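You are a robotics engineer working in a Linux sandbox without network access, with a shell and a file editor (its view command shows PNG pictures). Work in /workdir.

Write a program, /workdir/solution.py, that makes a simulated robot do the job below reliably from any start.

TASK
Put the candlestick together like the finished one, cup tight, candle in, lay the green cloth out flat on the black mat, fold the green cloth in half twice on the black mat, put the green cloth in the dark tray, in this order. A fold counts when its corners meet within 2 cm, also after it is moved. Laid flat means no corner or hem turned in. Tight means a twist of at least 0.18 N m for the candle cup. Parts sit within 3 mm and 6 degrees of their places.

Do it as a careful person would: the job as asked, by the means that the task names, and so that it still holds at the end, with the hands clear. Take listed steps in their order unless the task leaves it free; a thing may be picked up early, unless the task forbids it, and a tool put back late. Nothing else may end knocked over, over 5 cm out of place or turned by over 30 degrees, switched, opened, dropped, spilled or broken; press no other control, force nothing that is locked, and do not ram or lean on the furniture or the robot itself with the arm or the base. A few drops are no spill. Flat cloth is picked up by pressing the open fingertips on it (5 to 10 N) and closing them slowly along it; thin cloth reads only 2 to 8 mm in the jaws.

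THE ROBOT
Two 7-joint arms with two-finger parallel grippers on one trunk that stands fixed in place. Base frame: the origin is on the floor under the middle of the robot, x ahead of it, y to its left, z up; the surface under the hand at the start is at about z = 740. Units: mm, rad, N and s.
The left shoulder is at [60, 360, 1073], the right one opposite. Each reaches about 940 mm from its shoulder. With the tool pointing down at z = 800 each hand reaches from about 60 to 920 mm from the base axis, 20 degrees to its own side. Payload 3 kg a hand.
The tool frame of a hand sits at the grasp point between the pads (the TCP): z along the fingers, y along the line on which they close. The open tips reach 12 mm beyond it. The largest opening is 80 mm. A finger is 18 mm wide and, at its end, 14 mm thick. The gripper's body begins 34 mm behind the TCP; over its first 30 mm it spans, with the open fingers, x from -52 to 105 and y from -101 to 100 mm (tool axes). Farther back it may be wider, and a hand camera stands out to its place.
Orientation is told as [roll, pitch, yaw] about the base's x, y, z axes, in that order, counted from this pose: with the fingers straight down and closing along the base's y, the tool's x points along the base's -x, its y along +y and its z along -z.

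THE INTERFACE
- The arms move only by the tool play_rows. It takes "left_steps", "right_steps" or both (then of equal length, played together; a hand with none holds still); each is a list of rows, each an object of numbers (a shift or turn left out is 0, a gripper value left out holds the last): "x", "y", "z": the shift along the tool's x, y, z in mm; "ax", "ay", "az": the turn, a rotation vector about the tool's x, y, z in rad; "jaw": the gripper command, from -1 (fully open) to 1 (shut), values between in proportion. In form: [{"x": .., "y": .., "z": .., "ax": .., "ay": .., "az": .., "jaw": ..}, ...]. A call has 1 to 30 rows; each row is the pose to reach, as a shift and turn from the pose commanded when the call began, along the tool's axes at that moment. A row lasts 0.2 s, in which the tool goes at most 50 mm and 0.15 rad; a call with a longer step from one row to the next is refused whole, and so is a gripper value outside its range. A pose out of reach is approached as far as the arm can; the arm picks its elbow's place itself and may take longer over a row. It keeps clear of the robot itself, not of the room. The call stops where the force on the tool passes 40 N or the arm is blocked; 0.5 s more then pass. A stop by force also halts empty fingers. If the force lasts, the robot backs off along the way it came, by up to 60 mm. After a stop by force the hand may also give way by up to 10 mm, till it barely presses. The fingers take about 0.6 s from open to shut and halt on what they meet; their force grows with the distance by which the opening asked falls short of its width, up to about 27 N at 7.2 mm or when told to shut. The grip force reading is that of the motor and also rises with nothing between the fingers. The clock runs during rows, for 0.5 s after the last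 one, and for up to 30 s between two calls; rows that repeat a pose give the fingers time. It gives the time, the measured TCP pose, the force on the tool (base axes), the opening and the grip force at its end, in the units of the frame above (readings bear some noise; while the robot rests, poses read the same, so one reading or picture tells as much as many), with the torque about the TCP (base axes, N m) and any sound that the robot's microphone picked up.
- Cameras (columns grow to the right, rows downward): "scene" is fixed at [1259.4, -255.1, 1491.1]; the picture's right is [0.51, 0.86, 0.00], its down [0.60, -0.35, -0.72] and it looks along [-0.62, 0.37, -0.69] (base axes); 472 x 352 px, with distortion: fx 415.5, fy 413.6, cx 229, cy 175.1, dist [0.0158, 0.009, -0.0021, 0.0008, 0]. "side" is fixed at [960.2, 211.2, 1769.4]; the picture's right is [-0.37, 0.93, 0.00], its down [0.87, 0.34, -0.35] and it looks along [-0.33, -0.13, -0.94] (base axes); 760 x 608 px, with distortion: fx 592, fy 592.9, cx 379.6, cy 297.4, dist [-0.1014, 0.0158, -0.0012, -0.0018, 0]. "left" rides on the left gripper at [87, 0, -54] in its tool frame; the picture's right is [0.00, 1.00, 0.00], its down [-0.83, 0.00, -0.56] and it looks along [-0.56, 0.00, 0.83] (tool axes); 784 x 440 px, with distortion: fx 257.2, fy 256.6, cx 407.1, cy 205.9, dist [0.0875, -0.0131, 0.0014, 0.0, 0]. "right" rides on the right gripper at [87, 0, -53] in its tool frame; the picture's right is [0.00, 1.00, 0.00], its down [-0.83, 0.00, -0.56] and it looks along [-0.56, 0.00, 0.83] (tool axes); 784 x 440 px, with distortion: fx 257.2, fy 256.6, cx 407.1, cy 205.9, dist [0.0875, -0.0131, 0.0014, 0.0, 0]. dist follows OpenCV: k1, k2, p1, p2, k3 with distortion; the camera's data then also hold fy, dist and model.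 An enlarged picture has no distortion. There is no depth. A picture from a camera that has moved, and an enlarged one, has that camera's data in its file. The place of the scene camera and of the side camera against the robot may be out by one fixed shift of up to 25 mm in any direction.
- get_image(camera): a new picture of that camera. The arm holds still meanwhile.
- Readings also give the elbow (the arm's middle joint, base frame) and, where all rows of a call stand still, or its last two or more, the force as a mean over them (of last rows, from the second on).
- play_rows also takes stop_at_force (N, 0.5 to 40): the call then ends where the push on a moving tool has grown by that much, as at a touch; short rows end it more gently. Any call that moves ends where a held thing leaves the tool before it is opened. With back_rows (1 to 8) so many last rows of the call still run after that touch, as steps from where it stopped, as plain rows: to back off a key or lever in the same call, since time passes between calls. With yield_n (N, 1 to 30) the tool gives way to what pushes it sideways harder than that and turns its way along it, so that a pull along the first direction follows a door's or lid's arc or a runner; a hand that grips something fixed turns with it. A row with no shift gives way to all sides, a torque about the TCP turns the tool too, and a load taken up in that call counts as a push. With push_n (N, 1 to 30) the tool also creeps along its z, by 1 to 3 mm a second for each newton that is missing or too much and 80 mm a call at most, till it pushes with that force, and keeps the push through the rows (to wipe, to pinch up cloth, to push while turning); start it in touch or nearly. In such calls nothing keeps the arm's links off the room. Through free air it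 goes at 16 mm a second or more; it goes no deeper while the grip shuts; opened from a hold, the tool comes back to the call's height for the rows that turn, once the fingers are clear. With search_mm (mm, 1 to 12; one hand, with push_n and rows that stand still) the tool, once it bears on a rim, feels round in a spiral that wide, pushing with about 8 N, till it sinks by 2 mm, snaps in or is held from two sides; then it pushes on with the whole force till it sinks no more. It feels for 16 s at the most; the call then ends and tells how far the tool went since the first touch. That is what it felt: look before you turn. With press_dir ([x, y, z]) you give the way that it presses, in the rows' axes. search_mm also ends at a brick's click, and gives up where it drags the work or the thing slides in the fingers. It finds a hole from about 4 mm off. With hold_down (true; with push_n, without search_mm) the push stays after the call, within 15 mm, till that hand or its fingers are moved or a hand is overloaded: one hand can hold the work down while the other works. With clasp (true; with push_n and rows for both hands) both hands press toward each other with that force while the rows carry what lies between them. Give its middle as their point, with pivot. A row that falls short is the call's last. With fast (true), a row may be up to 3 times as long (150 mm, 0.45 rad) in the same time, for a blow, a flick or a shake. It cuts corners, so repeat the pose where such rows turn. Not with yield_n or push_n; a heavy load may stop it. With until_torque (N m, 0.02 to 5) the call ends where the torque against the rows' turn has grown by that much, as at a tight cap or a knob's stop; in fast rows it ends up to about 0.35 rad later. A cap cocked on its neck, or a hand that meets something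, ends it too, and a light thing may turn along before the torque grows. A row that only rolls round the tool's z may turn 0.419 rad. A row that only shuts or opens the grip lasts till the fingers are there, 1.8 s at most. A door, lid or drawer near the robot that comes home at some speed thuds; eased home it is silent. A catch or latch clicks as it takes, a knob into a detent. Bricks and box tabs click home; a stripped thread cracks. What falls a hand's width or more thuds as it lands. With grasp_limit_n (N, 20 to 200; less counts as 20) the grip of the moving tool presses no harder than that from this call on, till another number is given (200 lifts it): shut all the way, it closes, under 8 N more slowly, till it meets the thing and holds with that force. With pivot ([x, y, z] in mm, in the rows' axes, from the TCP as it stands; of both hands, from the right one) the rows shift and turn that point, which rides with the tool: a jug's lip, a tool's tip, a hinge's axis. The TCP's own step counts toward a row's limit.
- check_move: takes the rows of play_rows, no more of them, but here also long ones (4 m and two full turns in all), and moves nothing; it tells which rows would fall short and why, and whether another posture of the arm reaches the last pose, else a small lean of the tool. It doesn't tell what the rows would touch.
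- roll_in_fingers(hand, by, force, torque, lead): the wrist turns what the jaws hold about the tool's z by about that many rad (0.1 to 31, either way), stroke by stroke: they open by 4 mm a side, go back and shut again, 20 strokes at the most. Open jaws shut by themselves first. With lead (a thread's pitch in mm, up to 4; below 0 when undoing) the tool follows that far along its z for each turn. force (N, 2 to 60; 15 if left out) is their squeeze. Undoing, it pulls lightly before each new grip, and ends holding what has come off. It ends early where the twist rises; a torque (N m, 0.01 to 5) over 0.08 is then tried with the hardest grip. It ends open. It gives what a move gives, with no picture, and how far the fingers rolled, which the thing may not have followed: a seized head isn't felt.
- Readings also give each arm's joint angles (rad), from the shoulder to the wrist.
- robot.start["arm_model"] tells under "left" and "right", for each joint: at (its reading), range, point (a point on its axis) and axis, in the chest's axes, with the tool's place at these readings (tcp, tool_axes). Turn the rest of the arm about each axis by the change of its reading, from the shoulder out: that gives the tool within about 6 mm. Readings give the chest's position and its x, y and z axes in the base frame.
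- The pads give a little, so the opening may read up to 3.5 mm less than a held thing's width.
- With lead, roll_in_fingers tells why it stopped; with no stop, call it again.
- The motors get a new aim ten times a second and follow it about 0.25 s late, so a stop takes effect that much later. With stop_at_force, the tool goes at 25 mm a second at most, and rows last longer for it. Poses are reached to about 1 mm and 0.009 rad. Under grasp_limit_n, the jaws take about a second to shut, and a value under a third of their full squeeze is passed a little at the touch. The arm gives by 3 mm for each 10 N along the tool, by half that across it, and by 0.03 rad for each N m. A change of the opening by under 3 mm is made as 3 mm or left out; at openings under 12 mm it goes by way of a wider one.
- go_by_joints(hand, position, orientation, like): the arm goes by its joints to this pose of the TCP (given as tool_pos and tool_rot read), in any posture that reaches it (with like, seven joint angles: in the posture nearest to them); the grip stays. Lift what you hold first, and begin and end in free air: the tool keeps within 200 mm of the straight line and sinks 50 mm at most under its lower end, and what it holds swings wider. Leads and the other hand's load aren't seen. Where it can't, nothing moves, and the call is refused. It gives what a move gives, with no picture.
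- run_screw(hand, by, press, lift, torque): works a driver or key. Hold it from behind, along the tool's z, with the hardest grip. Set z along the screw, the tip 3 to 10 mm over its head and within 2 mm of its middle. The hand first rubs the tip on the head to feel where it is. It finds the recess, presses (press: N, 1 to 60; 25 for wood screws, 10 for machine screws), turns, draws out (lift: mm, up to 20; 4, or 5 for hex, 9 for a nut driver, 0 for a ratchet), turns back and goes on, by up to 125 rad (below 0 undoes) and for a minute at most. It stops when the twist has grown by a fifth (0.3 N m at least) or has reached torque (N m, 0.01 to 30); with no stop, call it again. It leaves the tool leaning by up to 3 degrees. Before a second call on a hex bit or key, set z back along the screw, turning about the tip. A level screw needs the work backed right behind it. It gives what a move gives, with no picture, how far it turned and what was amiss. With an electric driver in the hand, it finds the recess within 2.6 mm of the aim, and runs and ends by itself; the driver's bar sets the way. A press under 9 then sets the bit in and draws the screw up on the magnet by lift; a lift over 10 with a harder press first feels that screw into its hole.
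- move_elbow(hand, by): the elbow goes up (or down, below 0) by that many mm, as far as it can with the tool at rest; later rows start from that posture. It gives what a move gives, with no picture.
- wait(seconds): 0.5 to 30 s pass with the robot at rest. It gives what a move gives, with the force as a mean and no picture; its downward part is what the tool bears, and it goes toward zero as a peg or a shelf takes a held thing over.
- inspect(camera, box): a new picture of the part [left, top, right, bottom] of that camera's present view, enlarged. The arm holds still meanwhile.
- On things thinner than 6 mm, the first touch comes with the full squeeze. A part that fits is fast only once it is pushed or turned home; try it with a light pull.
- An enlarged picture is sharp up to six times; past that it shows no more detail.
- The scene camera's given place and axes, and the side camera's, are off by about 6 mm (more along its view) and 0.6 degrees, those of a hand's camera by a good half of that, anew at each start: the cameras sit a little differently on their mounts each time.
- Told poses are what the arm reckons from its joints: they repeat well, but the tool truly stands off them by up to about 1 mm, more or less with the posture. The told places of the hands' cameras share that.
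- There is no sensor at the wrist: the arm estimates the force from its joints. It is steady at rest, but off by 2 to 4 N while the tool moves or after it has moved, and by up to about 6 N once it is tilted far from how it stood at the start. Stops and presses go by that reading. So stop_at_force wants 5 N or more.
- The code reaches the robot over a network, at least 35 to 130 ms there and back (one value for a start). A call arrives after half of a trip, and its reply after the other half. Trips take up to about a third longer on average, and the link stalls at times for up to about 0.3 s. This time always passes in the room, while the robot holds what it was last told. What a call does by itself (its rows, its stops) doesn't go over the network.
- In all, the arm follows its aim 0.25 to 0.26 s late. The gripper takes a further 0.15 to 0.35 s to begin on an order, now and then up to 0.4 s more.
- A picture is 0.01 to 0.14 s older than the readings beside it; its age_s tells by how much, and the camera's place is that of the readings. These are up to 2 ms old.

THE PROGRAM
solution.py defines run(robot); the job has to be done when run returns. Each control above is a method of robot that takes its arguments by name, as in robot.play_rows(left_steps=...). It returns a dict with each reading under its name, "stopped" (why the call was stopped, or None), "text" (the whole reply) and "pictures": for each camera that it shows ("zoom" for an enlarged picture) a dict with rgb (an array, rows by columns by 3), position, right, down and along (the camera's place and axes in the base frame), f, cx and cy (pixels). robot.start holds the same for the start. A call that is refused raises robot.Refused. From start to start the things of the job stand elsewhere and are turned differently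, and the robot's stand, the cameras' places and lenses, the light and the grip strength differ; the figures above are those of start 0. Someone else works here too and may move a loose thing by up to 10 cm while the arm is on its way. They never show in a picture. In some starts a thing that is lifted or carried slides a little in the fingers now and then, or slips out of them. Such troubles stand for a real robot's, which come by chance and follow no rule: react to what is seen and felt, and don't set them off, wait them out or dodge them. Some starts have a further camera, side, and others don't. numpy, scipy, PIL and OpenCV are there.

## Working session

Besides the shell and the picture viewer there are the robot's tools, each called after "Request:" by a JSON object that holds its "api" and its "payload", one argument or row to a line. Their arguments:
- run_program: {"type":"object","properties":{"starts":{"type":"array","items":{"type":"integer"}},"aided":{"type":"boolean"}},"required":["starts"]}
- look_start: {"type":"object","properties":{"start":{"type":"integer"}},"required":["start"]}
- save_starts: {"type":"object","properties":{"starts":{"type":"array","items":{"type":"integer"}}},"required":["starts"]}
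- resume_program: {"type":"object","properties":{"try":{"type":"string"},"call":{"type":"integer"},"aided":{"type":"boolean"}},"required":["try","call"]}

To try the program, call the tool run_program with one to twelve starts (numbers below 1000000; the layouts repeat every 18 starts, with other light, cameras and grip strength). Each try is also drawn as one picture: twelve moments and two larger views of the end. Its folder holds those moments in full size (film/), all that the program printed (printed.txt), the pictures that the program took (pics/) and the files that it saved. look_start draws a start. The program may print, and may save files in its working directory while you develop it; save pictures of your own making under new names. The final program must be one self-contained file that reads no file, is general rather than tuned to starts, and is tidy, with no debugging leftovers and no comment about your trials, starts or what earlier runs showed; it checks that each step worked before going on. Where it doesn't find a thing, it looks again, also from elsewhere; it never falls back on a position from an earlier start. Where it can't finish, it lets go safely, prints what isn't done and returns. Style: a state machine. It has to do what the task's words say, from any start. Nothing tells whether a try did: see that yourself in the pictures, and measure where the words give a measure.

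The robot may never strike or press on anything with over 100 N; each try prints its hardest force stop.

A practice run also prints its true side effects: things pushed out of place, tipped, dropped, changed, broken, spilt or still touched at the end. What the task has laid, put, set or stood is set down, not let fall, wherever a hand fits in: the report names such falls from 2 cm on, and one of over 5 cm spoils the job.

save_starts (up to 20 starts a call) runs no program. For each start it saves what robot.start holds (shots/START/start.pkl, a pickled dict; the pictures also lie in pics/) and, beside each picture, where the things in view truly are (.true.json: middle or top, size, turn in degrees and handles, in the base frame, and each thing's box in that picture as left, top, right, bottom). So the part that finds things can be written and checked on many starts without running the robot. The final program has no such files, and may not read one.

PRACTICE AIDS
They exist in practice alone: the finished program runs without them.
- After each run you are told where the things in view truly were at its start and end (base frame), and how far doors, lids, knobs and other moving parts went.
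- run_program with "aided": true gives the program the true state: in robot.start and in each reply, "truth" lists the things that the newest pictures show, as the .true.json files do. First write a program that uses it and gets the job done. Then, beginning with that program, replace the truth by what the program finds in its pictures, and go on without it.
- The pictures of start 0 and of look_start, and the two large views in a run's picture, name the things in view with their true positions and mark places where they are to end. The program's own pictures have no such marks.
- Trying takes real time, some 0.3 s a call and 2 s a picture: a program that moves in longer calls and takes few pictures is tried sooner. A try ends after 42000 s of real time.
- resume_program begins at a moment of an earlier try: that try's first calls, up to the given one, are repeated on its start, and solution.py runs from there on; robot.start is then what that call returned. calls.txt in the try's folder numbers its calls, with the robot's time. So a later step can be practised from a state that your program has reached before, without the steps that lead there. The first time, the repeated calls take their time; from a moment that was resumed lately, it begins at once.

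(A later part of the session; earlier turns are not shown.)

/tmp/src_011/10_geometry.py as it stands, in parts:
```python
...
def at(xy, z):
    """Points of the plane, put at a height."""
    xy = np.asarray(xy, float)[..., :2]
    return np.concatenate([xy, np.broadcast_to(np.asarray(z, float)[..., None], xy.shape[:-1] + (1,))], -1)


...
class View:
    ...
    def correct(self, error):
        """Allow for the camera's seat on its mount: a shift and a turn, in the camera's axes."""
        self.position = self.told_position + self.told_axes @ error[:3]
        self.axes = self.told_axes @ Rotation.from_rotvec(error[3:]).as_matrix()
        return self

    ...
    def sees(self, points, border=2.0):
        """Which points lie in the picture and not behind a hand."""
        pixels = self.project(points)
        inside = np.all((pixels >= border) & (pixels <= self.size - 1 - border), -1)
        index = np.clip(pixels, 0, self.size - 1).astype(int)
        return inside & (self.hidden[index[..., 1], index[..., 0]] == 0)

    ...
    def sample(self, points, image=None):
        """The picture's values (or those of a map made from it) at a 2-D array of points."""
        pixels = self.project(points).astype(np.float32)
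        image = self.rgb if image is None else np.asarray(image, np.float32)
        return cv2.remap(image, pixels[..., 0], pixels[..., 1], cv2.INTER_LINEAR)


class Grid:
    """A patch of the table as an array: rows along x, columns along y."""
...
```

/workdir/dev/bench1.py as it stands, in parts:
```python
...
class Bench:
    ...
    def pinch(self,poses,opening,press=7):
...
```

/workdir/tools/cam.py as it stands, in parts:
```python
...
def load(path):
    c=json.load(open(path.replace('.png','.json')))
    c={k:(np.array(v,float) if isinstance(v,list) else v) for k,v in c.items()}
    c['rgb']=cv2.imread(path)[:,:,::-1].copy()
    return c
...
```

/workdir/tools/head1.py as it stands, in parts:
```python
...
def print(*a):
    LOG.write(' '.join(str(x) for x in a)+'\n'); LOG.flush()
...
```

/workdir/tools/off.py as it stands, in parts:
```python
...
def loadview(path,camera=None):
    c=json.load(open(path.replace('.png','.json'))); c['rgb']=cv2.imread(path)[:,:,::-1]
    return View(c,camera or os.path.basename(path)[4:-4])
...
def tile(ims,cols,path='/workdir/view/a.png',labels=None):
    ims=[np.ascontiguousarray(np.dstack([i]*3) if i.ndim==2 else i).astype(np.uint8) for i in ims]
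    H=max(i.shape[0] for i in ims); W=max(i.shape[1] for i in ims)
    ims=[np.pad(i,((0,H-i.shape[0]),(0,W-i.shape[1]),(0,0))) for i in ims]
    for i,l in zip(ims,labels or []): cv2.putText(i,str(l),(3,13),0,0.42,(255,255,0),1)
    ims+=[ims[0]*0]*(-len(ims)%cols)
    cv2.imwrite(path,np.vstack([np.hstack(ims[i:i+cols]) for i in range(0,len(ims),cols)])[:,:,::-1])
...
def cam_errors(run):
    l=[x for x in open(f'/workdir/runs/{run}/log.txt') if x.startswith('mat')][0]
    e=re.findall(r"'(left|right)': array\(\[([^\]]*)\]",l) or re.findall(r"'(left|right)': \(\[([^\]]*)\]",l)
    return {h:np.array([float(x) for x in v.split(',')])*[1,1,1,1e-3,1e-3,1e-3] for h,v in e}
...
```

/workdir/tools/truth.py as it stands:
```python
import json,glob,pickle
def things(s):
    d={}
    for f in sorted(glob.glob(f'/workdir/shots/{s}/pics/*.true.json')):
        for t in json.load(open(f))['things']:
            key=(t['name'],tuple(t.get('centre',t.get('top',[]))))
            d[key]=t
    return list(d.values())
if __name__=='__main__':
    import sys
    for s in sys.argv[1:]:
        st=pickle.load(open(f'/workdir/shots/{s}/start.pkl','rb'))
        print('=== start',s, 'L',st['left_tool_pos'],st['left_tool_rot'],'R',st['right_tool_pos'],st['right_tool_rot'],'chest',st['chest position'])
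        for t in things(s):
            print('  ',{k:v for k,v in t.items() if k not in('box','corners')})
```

```bash
cd /workdir
cat dev/bench1.py | cut -c1-260; cat tools/off.py; ls runs/007_start0/pics runs/006_start*/ | head -60
```

```text
L=292.0
class Bench:
    def __init__(self, robot):
        self.arms=Arms(robot); self.spy=robot; self.table_z=TABLE_GUESS; self.shots=0
    @property
    def mat_z(self): return self.table_z+MAT_THICKNESS
    def park(self,*hands):
        self.arms.follow({h:[Pose([540,(400 if h=='left' else -300),1070],self.arms.aim[h].yaw)] for h in hands},step=44)
    def overhead(self,hand,xy,height=400.0):
        pose=Pose(np.zeros(3),math.pi if hand=='right' else -math.pi,(0.4,0))
        return pose.to(at(xy,self.table_z+height)-pose.place([87,0,-54]))
    def survey(self,full):
        a=self.arms
        views=[a.view(a.reading['pictures'][h],h) for h in HANDS]
        self.mat=find_mat(views,self.table_z); c=self.mat.centre
        a.follow({h:[a.aim[h].at_height(1070)] for h in HANDS},width=80)
        self.park('right')
        for p in [self.overhead('left',c+[-15,20]),Pose(at(c+[-60,230],1030),-1.57),Pose(at(c+[-150,300],1040),0)]:
            a.move('left',p); views.append(a.look('left'))
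        self.park('left')
        poses=[Pose(at(c+[-130,-130],1030),0),Pose(at(c+[-20,-170],1040),1.57),self.overhead('right',c+[-15,-20])]
        if full: poses=[Pose(at(c+[-10,-150],1040),-1.2),Pose(at(c+[-130,-130],1030),0),Pose(at(c+[-130,-330],1030),0),Pose(at(c+[-10,-430],1050),1.57),self.overhead('right',c+[30,-310],370)]+poses[1:]
        for p in poses:
            a.move('right',p); views.append(a.look('right'))
        self.mat,a.camera_error=fit_mat_and_cameras(views,self.mat,self.table_z)
        log('mat',self.mat,{h:np.r_[e[:3],e[3:]*1000] for h,e in a.camera_error.items()})
    def shape(self,label,shift=(-15,0),hand='right'):
        a=self.arms; c=self.mat.centre
        a.move(hand,self.overhead(hand,c+shift),step=44,width=80)
        v=a.zoom(hand,at(Rectangle(c,self.mat.size+70,self.mat.yaw).corners(),self.mat_z))
        s=Shape(v,self.mat_z+3,c); t=self.spy.truth.get('green cloth',{})
        log(label,'area',round(s.area/L/L,2),'truth',t.get('own_corners'),t.get('lies_open'))
        im=np.ascontiguousarray(v.sample(at(s.grid.xy,self.mat_z+3)))
        px=lambda p:tuple(int(q) for q in (np.asarray(p)[:2]-s.grid.low)[::-1])
        for p in s.outline[::4]: cv2.circle(im,px(p),0,(255,255,0))
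        for p in s.tips(): cv2.circle(im,px(p.point),5,(255,0,0)); cv2.line(im,px(p.point),px(p.point+15*way(p.inward)),(255,0,0))
        for p in t.get('own_corners',[]): cv2.drawMarker(im,px(p),(255,0,255),cv2.MARKER_TILTED_CROSS,8)
        im=np.ascontiguousarray(im[::-1,::-1][110:-110,110:-110]); cv2.putText(im,f"{label} {s.area/L/L:.2f} {t.get('lies_open')} #{self.spy.n}",(3,30),0,0.5,(255,255,0),1)
        self.shots+=1; cv2.imwrite(f'top_{self.shots:02d}.png',im[:,:,::-1])
        return s
    def grip_pose(self,hand,point,inward,like):
        yaw=like+wrap(inward-math.pi/2-like,math.pi)
        p=within_reach(hand,at(point,self.mat_z+TIP),yaw,spare=3)
        return p or Pose(at(point,self.mat_z+TIP),yaw)
    def pinch(self,poses,opening,press=7):
        a=self.arms
        a.follow({h:[p.moved(UP*110),p.moved(UP*10)] for h,p in poses.items()},width=opening)
        a.follow({h:[p.moved(UP*3)] for h,p in poses.items()},step=10)
        ws=[opening]*4+list(np.linspace(opening,0,8)[1:])+[0]*3
        a.play({h:[a.aim[h]]*len(ws) for h in poses},{h:ws for h in poses},push_n=press)
        a.jaws(0,*poses)
        a.follow({h:[a.aim[h].moved(UP*40)] for h in poses},step=15)
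        log('pinched',{h:a.width(h) for h in poses})
        return all(a.width(h)>0.9 for h in poses)
    def drop(self,opening,*hands,low=3):
        a=self.arms
        a.follow({h:[a.aim[h].at_height(self.mat_z+TIP+low+9*norm(a.aim[h].lean))] for h in hands},step=10)
        a.jaws(opening,*hands)
        a.follow({h:[a.aim[h].moved(UP*30),a.aim[h].moved(UP*120-[50,0,0])] for h in hands},step=30)
    def carry(self,paths,step=35):
        a=self.arms
        for i in range(3):
            r=a.follow(paths,step=step)
            if not r: return
            log('carry stopped',r); paths={h:p[-1:] for h,p in paths.items()}
    def trail(self,tip,V,keep):
        a=self.arms; c=self.mat.centre; z=self.mat_z
        self.park('right')
        p=self.grip_pose('left',tip.point+V['inset']*way(tip.inward),tip.inward,-0.9)
        if not self.pinch({'left':p},V['opening']): log('MISSED'); a.jaws(40,'left'); return False
        start,end=c+[-170,-160],c+[80,160]
        yaw=p.yaw+wrap(angle_of(start-end)-tip.inward)
        if not -3.6<yaw<1.3: yaw=p.yaw+wrap(yaw-p.yaw,math.pi)
        if not -3.6<yaw<1.3: yaw=p.yaw
        self.carry({'left':[Pose(at(p.point,z+200),p.yaw),Pose(at(start,z+395),yaw)]},44)
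        self.carry({'left':[Pose(at(start+0.2*(end-start),z+345),yaw),Pose(at(end,z+35),yaw)]},30)
        if not keep: self.drop(40,'left',low=8); self.park('left')
        return True
    def two(self,inward,V,outward,span=None):
        """both hands hold; inward: {hand: angle}"""
        a=self.arms; c=self.mat.centre; z=self.mat_z
        l,r=a.aim['left'],a.aim['right']; d=norm((l.point-r.point)[:2]); turn=wrap(math.pi/2-angle_of(l.point-r.point))
        side=-1 if outward else 1
        want={'left':angle_of([side*V['diag'],-1]),'right':angle_of([side*V['diag'],1])}
        yaw={h:a.aim[h].yaw+turn+wrap(want[h]-inward[h]-turn) for h in HANDS}
        y0=c[1]-5
        def pair(x,h,d): 
            out={}
            for hand,sg in (('left',1),('right',-1)):
                out[hand]=within_reach(hand,[x,y0+sg*d/2,z+h],yaw[hand],most=1.0) or Pose([x,y0+sg*d/2,z+h],yaw[hand],way(heading(hand,[x,y0+sg*d/2])))
            return out
        def go(ps,step): self.carry({h:[p[h] for p in ps] for h in HANDS},step)
        x0=c[0]-150 if outward else c[0]-60
        go([{h:a.aim[h].at_height(z+170) for h in HANDS},pair(x0,330,max(d-10,190))],40)
        d=max(d-10,190)
        st=a.follow({h:[p] for h,p in pair(x0,330,span or 390).items()},step=5,stop_at_force=5)
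        d=norm((a.pose('left').point-a.pose('right').point)[:2]); log('stretched',st,round(d),a.width('left'),a.width('right'))
        self.spy.inspect(camera='scene',box=[100,20,400,244]); log('hang',self.spy.truth.get('green cloth',{}).get('own_corners'))
        d-=6 if st else 0
        if outward:
            go([pair(c[0]-185,285,d),pair(c[0]-140,250,d),pair(c[0]+85,30,d)],30)
        else:
            go([pair(c[0]+135,300,d)],40); a.wait(0.5)
            go([pair(c[0]+85,245,d),pair(c[0]-115,45,d),pair(c[0]-150,22,d)],V['speed'])
        self.drop(V['opening'],*HANDS); self.park('left')
# offline helpers: exec the modules
import glob,pickle,json,sys,os
import numpy as np,cv2
sys.path.insert(0,'/workdir/tools')
from truth import things
for f in sorted(glob.glob('/workdir/src/*.py')): exec(compile(open(f).read(),f,'exec'))
np.set_printoptions(suppress=True,precision=2,linewidth=200)
def start(s): return pickle.load(open(f'/workdir/shots/{s}/start.pkl','rb'))
def loadview(path,camera=None):
    c=json.load(open(path.replace('.png','.json'))); c['rgb']=cv2.imread(path)[:,:,::-1]
    return View(c,camera or os.path.basename(path)[4:-4])
def show(a): return np.ascontiguousarray(a[::-1,::-1])
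def tile(ims,cols,path='/workdir/view/a.png',labels=None):
    ims=[np.ascontiguousarray(np.dstack([i]*3) if i.ndim==2 else i).astype(np.uint8) for i in ims]
    H=max(i.shape[0] for i in ims); W=max(i.shape[1] for i in ims)
    ims=[np.pad(i,((0,H-i.shape[0]),(0,W-i.shape[1]),(0,0))) for i in ims]
    for i,l in zip(ims,labels or []): cv2.putText(i,str(l),(3,13),0,0.42,(255,255,0),1)
    ims+=[ims[0]*0]*(-len(ims)%cols)
    cv2.imwrite(path,np.vstack([np.hstack(ims[i:i+cols]) for i in range(0,len(ims),cols)])[:,:,::-1])
import re
def cam_errors(run):
    l=[x for x in open(f'/workdir/runs/{run}/log.txt') if x.startswith('mat')][0]
    e=re.findall(r"'(left|right)': array\(\[([^\]]*)\]",l) or re.findall(r"'(left|right)': \(\[([^\]]*)\]",l)
    return {h:np.array([float(x) for x in v.split(',')])*[1,1,1,1e-3,1e-3,1e-3] for h,v in e}
def cloth_views(run):
    E=cam_errors(run); out=[]
    zs=[f for f in sorted(glob.glob(f'/workdir/runs/{run}/pics/*zoom.png')) if json.load(open(f.replace('.png','.json')))['position'][2]<1300]
    ls=[x for x in open(f'/workdir/runs/{run}/log.txt') if ' area ' in x]
    for f,l in zip(zs,ls):
        out.append((l.split()[0],loadview(f,'right').correct(E['right']),np.array(eval(l[l.index('[['):l.index(']]')+2])),float(l.split()[-1])))
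    return out
runs/006_start16/:
calls.txt
film
film.png
log.txt
pics
printed.txt
solution.py

runs/006_start2/:
calls.txt
film
film.png
log.txt
pics
printed.txt
solution.py

runs/006_start4/:
calls.txt
film
film.png
log.txt
pics
printed.txt
solution.py

runs/006_start5/:
calls.txt
film
film.png
log.txt
pics
printed.txt
solution.py

runs/006_start7/:
calls.txt
film
film.png
log.txt
pics
printed.txt
solution.py

runs/006_start8/:
calls.txt
film
film.png
log.txt
pics
printed.txt
solution.py

runs/007_start0/pics:
000_left.json
000_left.png
000_right.json
000_right.png
000_scene.json
```

View /workdir/start0/pics/000_right.png

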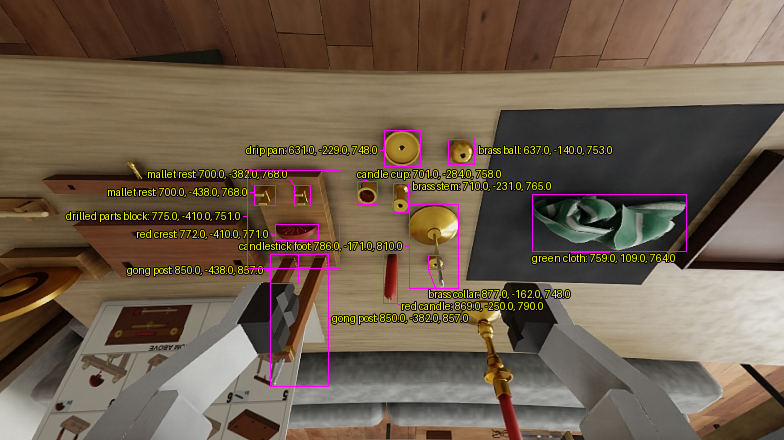

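View /workdir/start0/pics/000_side.png

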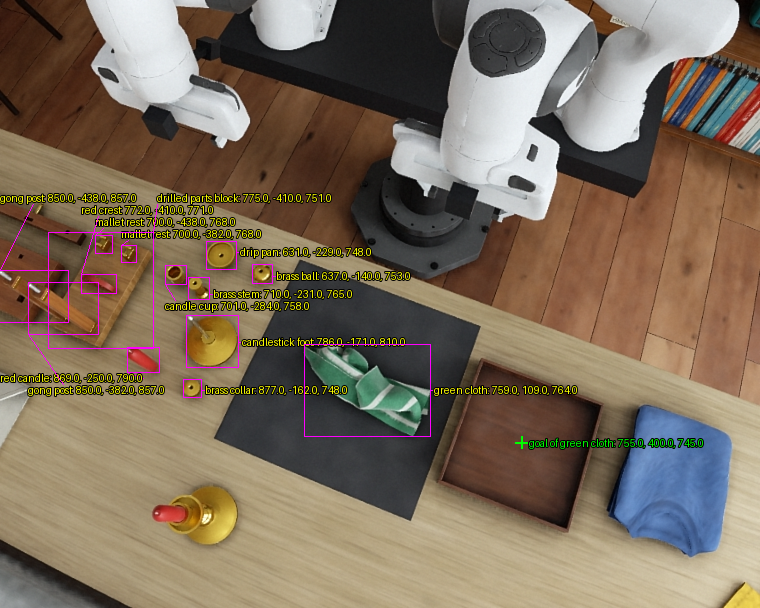

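```bash
cd /workdir && ls runs | tr '\n' ' '; echo; sed -n '/^def run/,$p' runs/006_start2/solution.py | cut -c1-240; ls runs/007_start0/pics | grep png | tr '\n' ' '; cat tools/truth.py; python - <<'EOF'
import json
t=json.load(open('/workdir/shots/0/pics/000_right.true.json'))
print(type(t), json.dumps(t)[:900])
EOF
```

```text
002_start0 003_start0 003_start2 004_start0 005_start0 005_start1 005_start2 005_start4 005_start5 005_start6 006_start16 006_start2 006_start4 006_start5 006_start7 006_start8 007_start0 007_start1 007_start10 007_start11 007_start2 007_start3 007_start4 007_start5 007_start6 007_start7 007_start8 007_start9 008_start8 009_start0 009_start1 009_start10 009_start11 009_start2 009_start3 009_start4 009_start5 009_start6 009_start7 009_start8 009_start9 010_start0 011_start0 011_start1 011_start10 011_start11 011_start2 011_start3 011_start4 011_start5 011_start6 011_start7 011_start8 011_start9 012_start0 012_start1 012_start10 012_start11 012_start2 012_start3 012_start4 012_start5 012_start6 012_start7 012_start8 012_start9 
def run(robot):
    b=Bot(robot); k=which(robot)
    try:
        if k==2: geometry(b)
        elif k in(1,16): stick(b,k)
        else: cloth(b,k)
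    except Exception:
        import traceback; print(traceback.format_exc())
000_left.png 000_right.png 000_scene.png 000_side.png 006_left.png 009_left.png 011_left.png 015_right.png 017_right.png 020_right.png 022_right.png 025_right.png 027_right.png 030_right.png 032_zoom.png 051_zoom.png 064_zoom.png 075_zoom.png 084_zoom.png 100_zoom.png 116_zoom.png import json,glob,pickle
def things(s):
    d={}
    for f in sorted(glob.glob(f'/workdir/shots/{s}/pics/*.true.json')):
        for t in json.load(open(f))['things']:
            key=(t['name'],tuple(t.get('centre',t.get('top',[]))))
            d[key]=t
    return list(d.values())
if __name__=='__main__':
    import sys
    for s in sys.argv[1:]:
        st=pickle.load(open(f'/workdir/shots/{s}/start.pkl','rb'))
        print('=== start',s, 'L',st['left_tool_pos'],st['left_tool_rot'],'R',st['right_tool_pos'],st['right_tool_rot'],'chest',st['chest position'])
        for t in things(s):
            print('  ',{k:v for k,v in t.items() if k not in('box','corners')})
<class 'dict'> {"time_s": 0.0, "things": [{"name": "candlestick foot", "centre": [786.0, -171.0, 810.0], "size": [92.0, 92.0, 141.0], "yaw": -88.0, "tilt": 0, "foot_top_z": [740.0, 881.0], "box": [409, 204, 458, 288]}, {"name": "brass ball", "centre": [637.0, -140.0, 753.0], "size": [36.0, 34.0, 26.0], "yaw": -65.0, "tilt": 0, "foot_top_z": [740.0, 766.0], "box": [448, 139, 474, 164]}, {"name": "brass stem", "centre": [710.0, -231.0, 765.0], "size": [24.0, 23.0, 50.0], "yaw": -103.0, "tilt": 0, "foot_top_z": [740.0, 790.0], "box": [393, 183, 408, 212]}, {"name": "brass collar", "centre": [877.0, -162.0, 748.0], "size": [29.0, 28.0, 16.0], "yaw": -92.0, "tilt": 0, "foot_top_z": [740.0, 756.0], "box": [428, 255, 443, 269]}, {"name": "drip pan", "centre": [631.0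, -229.0, 748.0], "size": [54.0, 51.0, 17.0], "yaw": -99.0, "tilt": 0, "foot_top_z": [740.0, 757.0], "box": [384, 130, 420, 166]}, {"name": "red c
```

```bash
cd /workdir && python - <<'EOF'
exec(open('tools/off.py').read())
fs=sorted(glob.glob('runs/007_start0/pics/*_right.png'))[1:9]
tile([cv2.resize(cv2.imread(f)[:,:,::-1],None,fx=1,fy=1) for f in fs[:6]],2,labels=[f[-13:] for f in fs])
EOF
```

```text
(no output)
```

View /workdir/view/a.png

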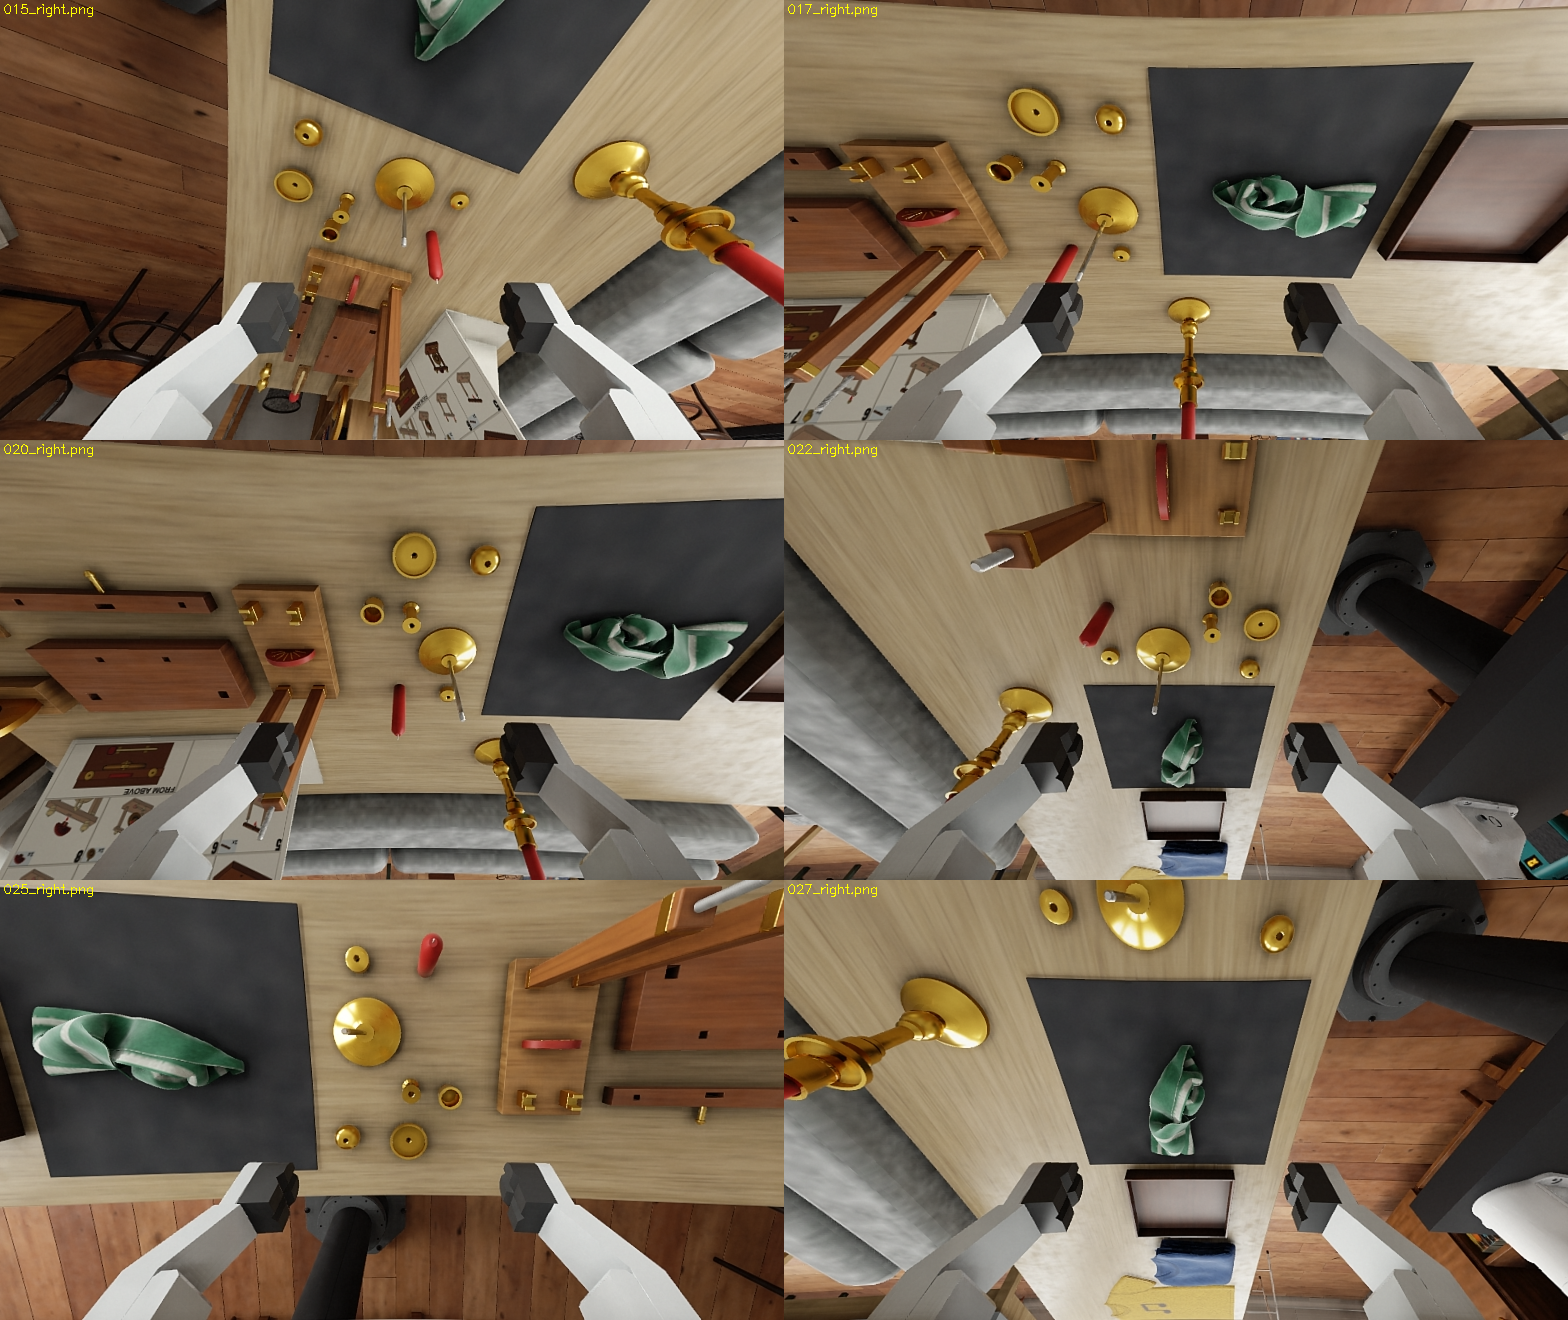

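```bash
cd /workdir && sed -n '/^def stick/,/^def [a-z]*(b/p' runs/006_start16/solution.py | cut -c1-220 | head -70; ls runs/006_start16/pics runs/005_start1/pics runs/003_start*/pics runs/004_start0/pics runs/002_start0/pics| grep -v json | tr '\n' ' '
```

```text
def stick(b,k):
    h='right'; T={t['name'].split()[-1]:np.array(t['centre'][:2]) for t in b.r.start['truth'] if 'centre' in t}
    def truth():
        b.pic('scene'); print({n:(t['centre'],t['tilt'],t['yaw']) for n,t in b.truth.items() if 'tilt' in t and n.split()[-1] in ('foot','ball','stem','collar','pan','cup','candle')})
        for n,t in b.truth.items():
            if 'centre' in t: T[n.split()[-1]]=np.array(t['centre'][:2])
    b.move('left',[520,330,1050],tool(0))
    V=tool(0.3)
    def pick(p,z,R,w,high=930):
        b.move(h,np.r_[p,high],R,w=w); b.move(h,np.r_[p,z+25],R); settle(b,h,np.r_[p,z+25],R); b.move(h,np.r_[p,z],R,step=12); shut(b,h)
        b.pic(h)
    print('foot'); pick(T['foot'],862,V,30)
    b.move(h,np.r_[T['foot'],925],V,step=20); b.show(b.r.wait(seconds=1),[h])
    W=np.array([640.,-25]); b.move(h,np.r_[W,925],V,step=30); b.move(h,np.r_[W,868],V,step=20); b.move(h,np.r_[W,858],V,step=3,stop_at_force=6)
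    b.grip(h,40); b.move(h,np.r_[W,940],V); truth(); 
    def thread(n,z,w,zrel,off=(0,0),R=V):
        print(n); pick(T[n],z,R,w); b.move(h,np.r_[T[n],z+170],R,step=30)
        top=881+2+(z-740)
        p=np.r_[T['foot']+off,top+8]
        b.move(h,p+[0,0,15],R,step=30); b.move(h,p,R); settle(b,h,p,R); c=b.pic(h); b.zoom(c,h,p-[0,0,15],200)
        r=b.move(h,p-[0,0,20],R,step=3,stop_at_force=5)
        if r['stopped']:
            b.play(right_steps=[{}]*2,push_n=6,search_mm=4)
        q=b.pose(h)[0]
        b.move(h,[q[0],q[1],zrel],R,step=6,stop_at_force=6)
    def leave(w):
        b.grip(h,w); b.move(h,b.pose(h)[0]*[1,1,0]+[0,0,950]); truth()
    thread('ball',755,54,852); leave(54)
    thread('stem',786,40,852,off=(0,1.5)); leave(40)
    print('far collar')
    p=T['collar']; a=np.arctan2(p[1]+360,p[0]-60); u=np.array([np.cos(a),np.sin(a)])
    b.move(h,[700,-150,960],tool(a+np.pi/2),w=50)
    R=tool(a+np.pi-0.01,0.6,a)
    b.move(h,[760,-150,950],R); b.move(h,np.r_[p-10*u,830],R); b.pic(h); b.pic('scene')
    b.move(h,np.r_[p-3*u,775],R,step=20); b.move(h,np.r_[p-3*u,755],R,step=5,stop_at_force=8); shut(b,h); b.pic(h); b.pic('scene')
    q=b.pose(h)[0]; b.move(h,q+[-10,-2,12],R,step=10); S=np.array([780.,-150]); b.move(h,np.r_[S,767],R,step=25); b.move(h,np.r_[S,q[2]-2],R,step=4,stop_at_force=6)
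    b.grip(h,50); b.move(h,np.r_[S-30*u,950],R); b.move(h,[700,-150,960],tool(a+np.pi/2)); b.move(h,[700,-150,960],V); truth()
    thread('collar',755,46,850,off=(2,0)); leave(46)
    thread('pan',756,72,868); leave(72)
    thread('cup',768,48,890)
    b.show(b.r.roll_in_fingers(hand=h,by=31,lead=1.0,torque=0.25),[h]); truth()
    b.show(b.r.roll_in_fingers(hand=h,by=31,lead=1.0,torque=0.25),[h]); truth()
    b.show(b.r.roll_in_fingers(hand=h,by=31,lead=1.0,torque=0.25),[h]); truth()
    leave(48)
def cloth(b,k):
runs/002_start0/pics: 000_left.png 000_right.png 000_scene.png 000_side.png 001_zoom.png 004_right.png 005_zoom.png 008_right.png 012_left.png 014_left.png  runs/003_start0/pics: 000_left.png 000_right.png 000_scene.png 000_side.png 003_left.png 004_zoom.png 005_zoom.png 010_right.png 011_zoom.png 012_zoom.png 013_zoom.png 015_zoom.png 016_zoom.png 017_zoom.png 018_zoom.png  runs/003_start2/pics: 000_left.png 000_right.png 000_scene.png 000_side.png 003_left.png 004_zoom.png 005_zoom.png 010_right.png 011_zoom.png 012_zoom.png 013_zoom.png 014_zoom.png 015_zoom.png 017_zoom.png 018_zoom.png  runs/004_start0/pics: 000_left.png 000_right.png 000_scene.png 000_side.png 002_left.png 003_zoom.png 005_left.png 008_left.png 010_left.png 012_scene.png 014_scene.png 016_right.png 018_right.png 021_right.png  runs/005_start1/pics: 000_left.png 000_right.png 000_scene.png 000_side.png 005_left.png 010_right.png 012_right.png 015_right.png  runs/006_start16/pics: 000_left.png 000_right.png 000_scene.png 000_side.png 010_right.png 020_scene.png 029_right.png 037_right.png 038_zoom.png 044_scene.png 053_right.png 061_right.png 062_zoom.png 069_scene.png 074_right.png 075_scene.png 079_right.png 080_scene.png 090_scene.png 099_right.png 106_right.png 107_zoom.png 114_scene.png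 123_right.png 131_right.png 132_zoom.png 138_scene.png 146_right.png 154_right.png 155_zoom.png 161_scene.png 164_scene.png 167_scene.png 170_scene.png 
```

```bash
cd /workdir && python - <<'EOF'
exec(open('tools/off.py').read())
fs=['runs/006_start16/pics/'+n+'.png' for n in ('029_right','038_zoom','062_zoom','079_right','107_zoom','132_zoom','146_right','155_zoom')]+['runs/003_start0/pics/'+n+'.png' for n in ('011_zoom','012_zoom','013_zoom','015_zoom','016_zoom','017_zoom','018_zoom')]
ims=[cv2.imread(f)[:,:,::-1] for f in fs]
print([i.shape for i in ims])
tile([cv2.resize(i,(520,292),interpolation=cv2.INTER_AREA) for i in ims],3,labels=[f[-13:] for f in fs])
EOF
tail -c 5000 runs/006_start16/printed.txt | cut -c1-330
```

```text
[(440, 784, 3), (443, 784, 3), (443, 784, 3), (440, 784, 3), (443, 784, 3), (443, 784, 3), (440, 784, 3), (443, 784, 3), (443, 784, 3), (443, 784, 3), (443, 784, 3), (443, 784, 3), (443, 784, 3), (443, 784, 3), (443, 784, 3)]
```

View /workdir/view/a.png

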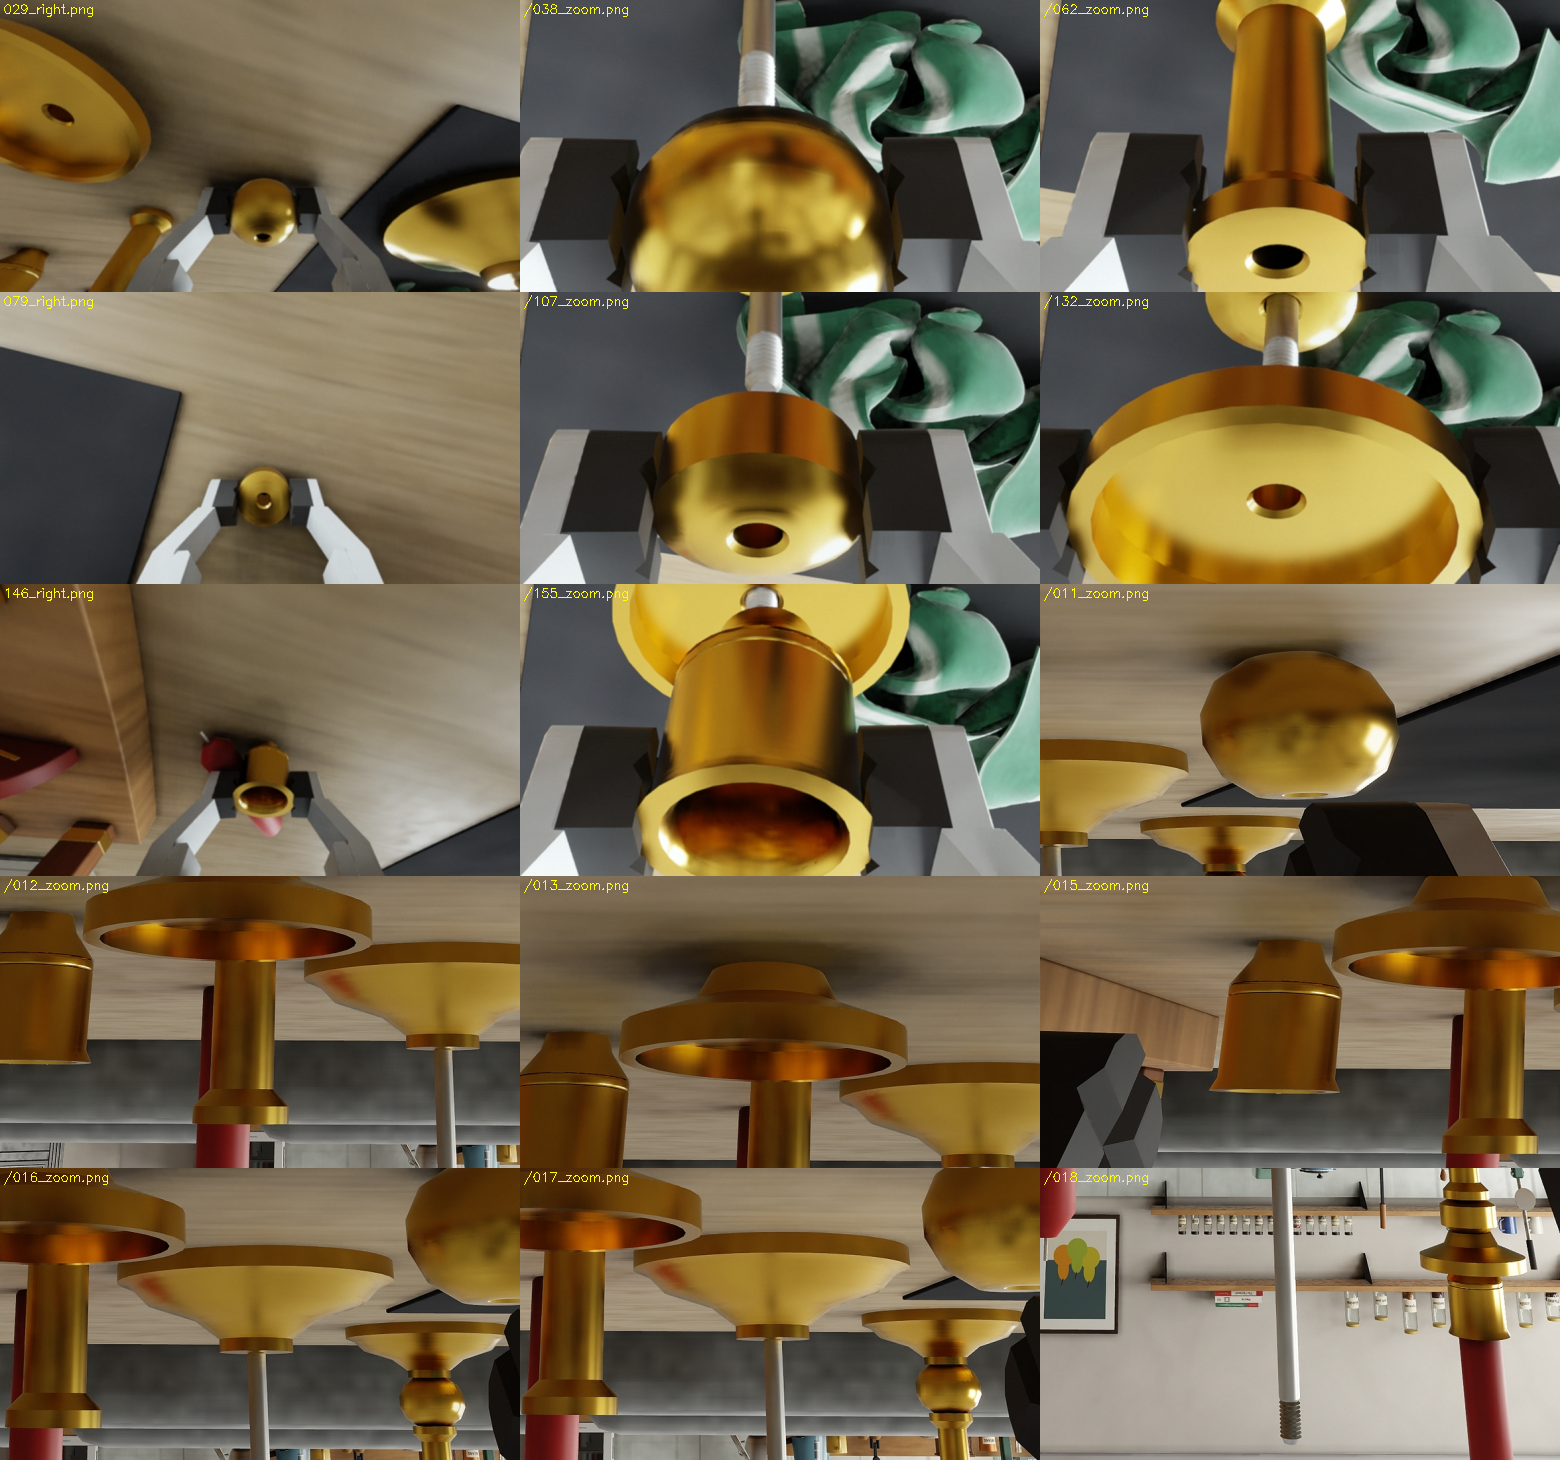

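```bash
cd /workdir && cat > /tmp/c1.py <<'EOF'
exec(open('/workdir/tools/off.py').read())
ims=[]
for k in range(12):
    run=f'007_start{k}'; E=cam_errors(run)
    fs=sorted(glob.glob(f'/workdir/runs/{run}/pics/*_right.png'))
    vs=[loadview(f,'right').correct(E['right']) for f in fs]
    dy=100 if k==3 else 0
    out=[]
    for v in vs[1:8]:
        g=Grid((570,-340+dy),(1000,-95+dy),4.0); P=at(g.xy,740); s=v.sees(P)
        c=v.sample(P)[s].astype(float)
        if len(c)>200: m=np.median(c,0); out.append(m)
    out=np.array(out); print(k,len(fs),'table rgb',np.median(out,0),'g/r',(out[:,1]/out[:,0]).round(2),'b/r',(out[:,2]/out[:,0]).round(2))
EOF
python /tmp/c1.py
```

```text
0 8 table rgb [151. 127.  91.] g/r [0.84 0.85 0.85 0.86 0.84 0.88 0.84] b/r [0.61 0.61 0.62 0.62 0.62 0.65 0.6 ]
1 8 table rgb [139. 119.  90.] g/r [0.86 0.85 0.86 0.87 0.85 0.87 0.85] b/r [0.64 0.64 0.65 0.67 0.64 0.68 0.63]
2 8 table rgb [126. 111.  83.] g/r [0.87 0.87 0.87 0.88 0.87 0.89 0.87] b/r [0.64 0.64 0.65 0.67 0.64 0.67 0.63]
3 8 table rgb [133. 115.  88.] g/r [0.86 0.87 0.87 0.88 0.87 0.86 0.86] b/r [0.66 0.65 0.67 0.69 0.66 0.65 0.65]
4 8 table rgb [150. 120.  87.] g/r [0.8  0.8  0.81 0.82 0.8  0.81 0.8 ] b/r [0.58 0.58 0.59 0.6  0.57 0.58 0.57]
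5 8 table rgb [151. 127.  91.] g/r [0.84 0.83 0.84 0.85 0.84 0.86 0.84] b/r [0.6  0.6  0.61 0.62 0.61 0.63 0.6 ]
6 8 table rgb [144. 126.  90.] g/r [0.86 0.87 0.88 0.88 0.87 0.88 0.85] b/r [0.62 0.62 0.63 0.65 0.62 0.65 0.6 ]
7 8 table rgb [130. 108.  83.] g/r [0.83 0.83 0.84 0.84 0.83 0.83 0.83] b/r [0.64 0.64 0.65 0.66 0.64 0.65 0.62]
8 8 table rgb [144. 117.  83.] g/r [0.82 0.81 0.81 0.82 0.81 0.83 0.81] b/r [0.59 0.58 0.59 0.6  0.59 0.61 0.58]
9 8 table rgb [125. 111.  84.] g/r [0.86 0.86 0.88 0.89 0.87 0.89 0.87] b/r [0.65 0.64 0.66 0.67 0.66 0.68 0.63]
10 8 table rgb [147. 132. 103.] g/r [0.89 0.89 0.9  0.9  0.89 0.91 0.88] b/r [0.7  0.7  0.71 0.71 0.7  0.72 0.68]
11 8 table rgb [135. 113.  85.] g/r [0.84 0.83 0.84 0.85 0.83 0.86 0.83] b/r [0.63 0.62 0.63 0.65 0.62 0.65 0.61]
```

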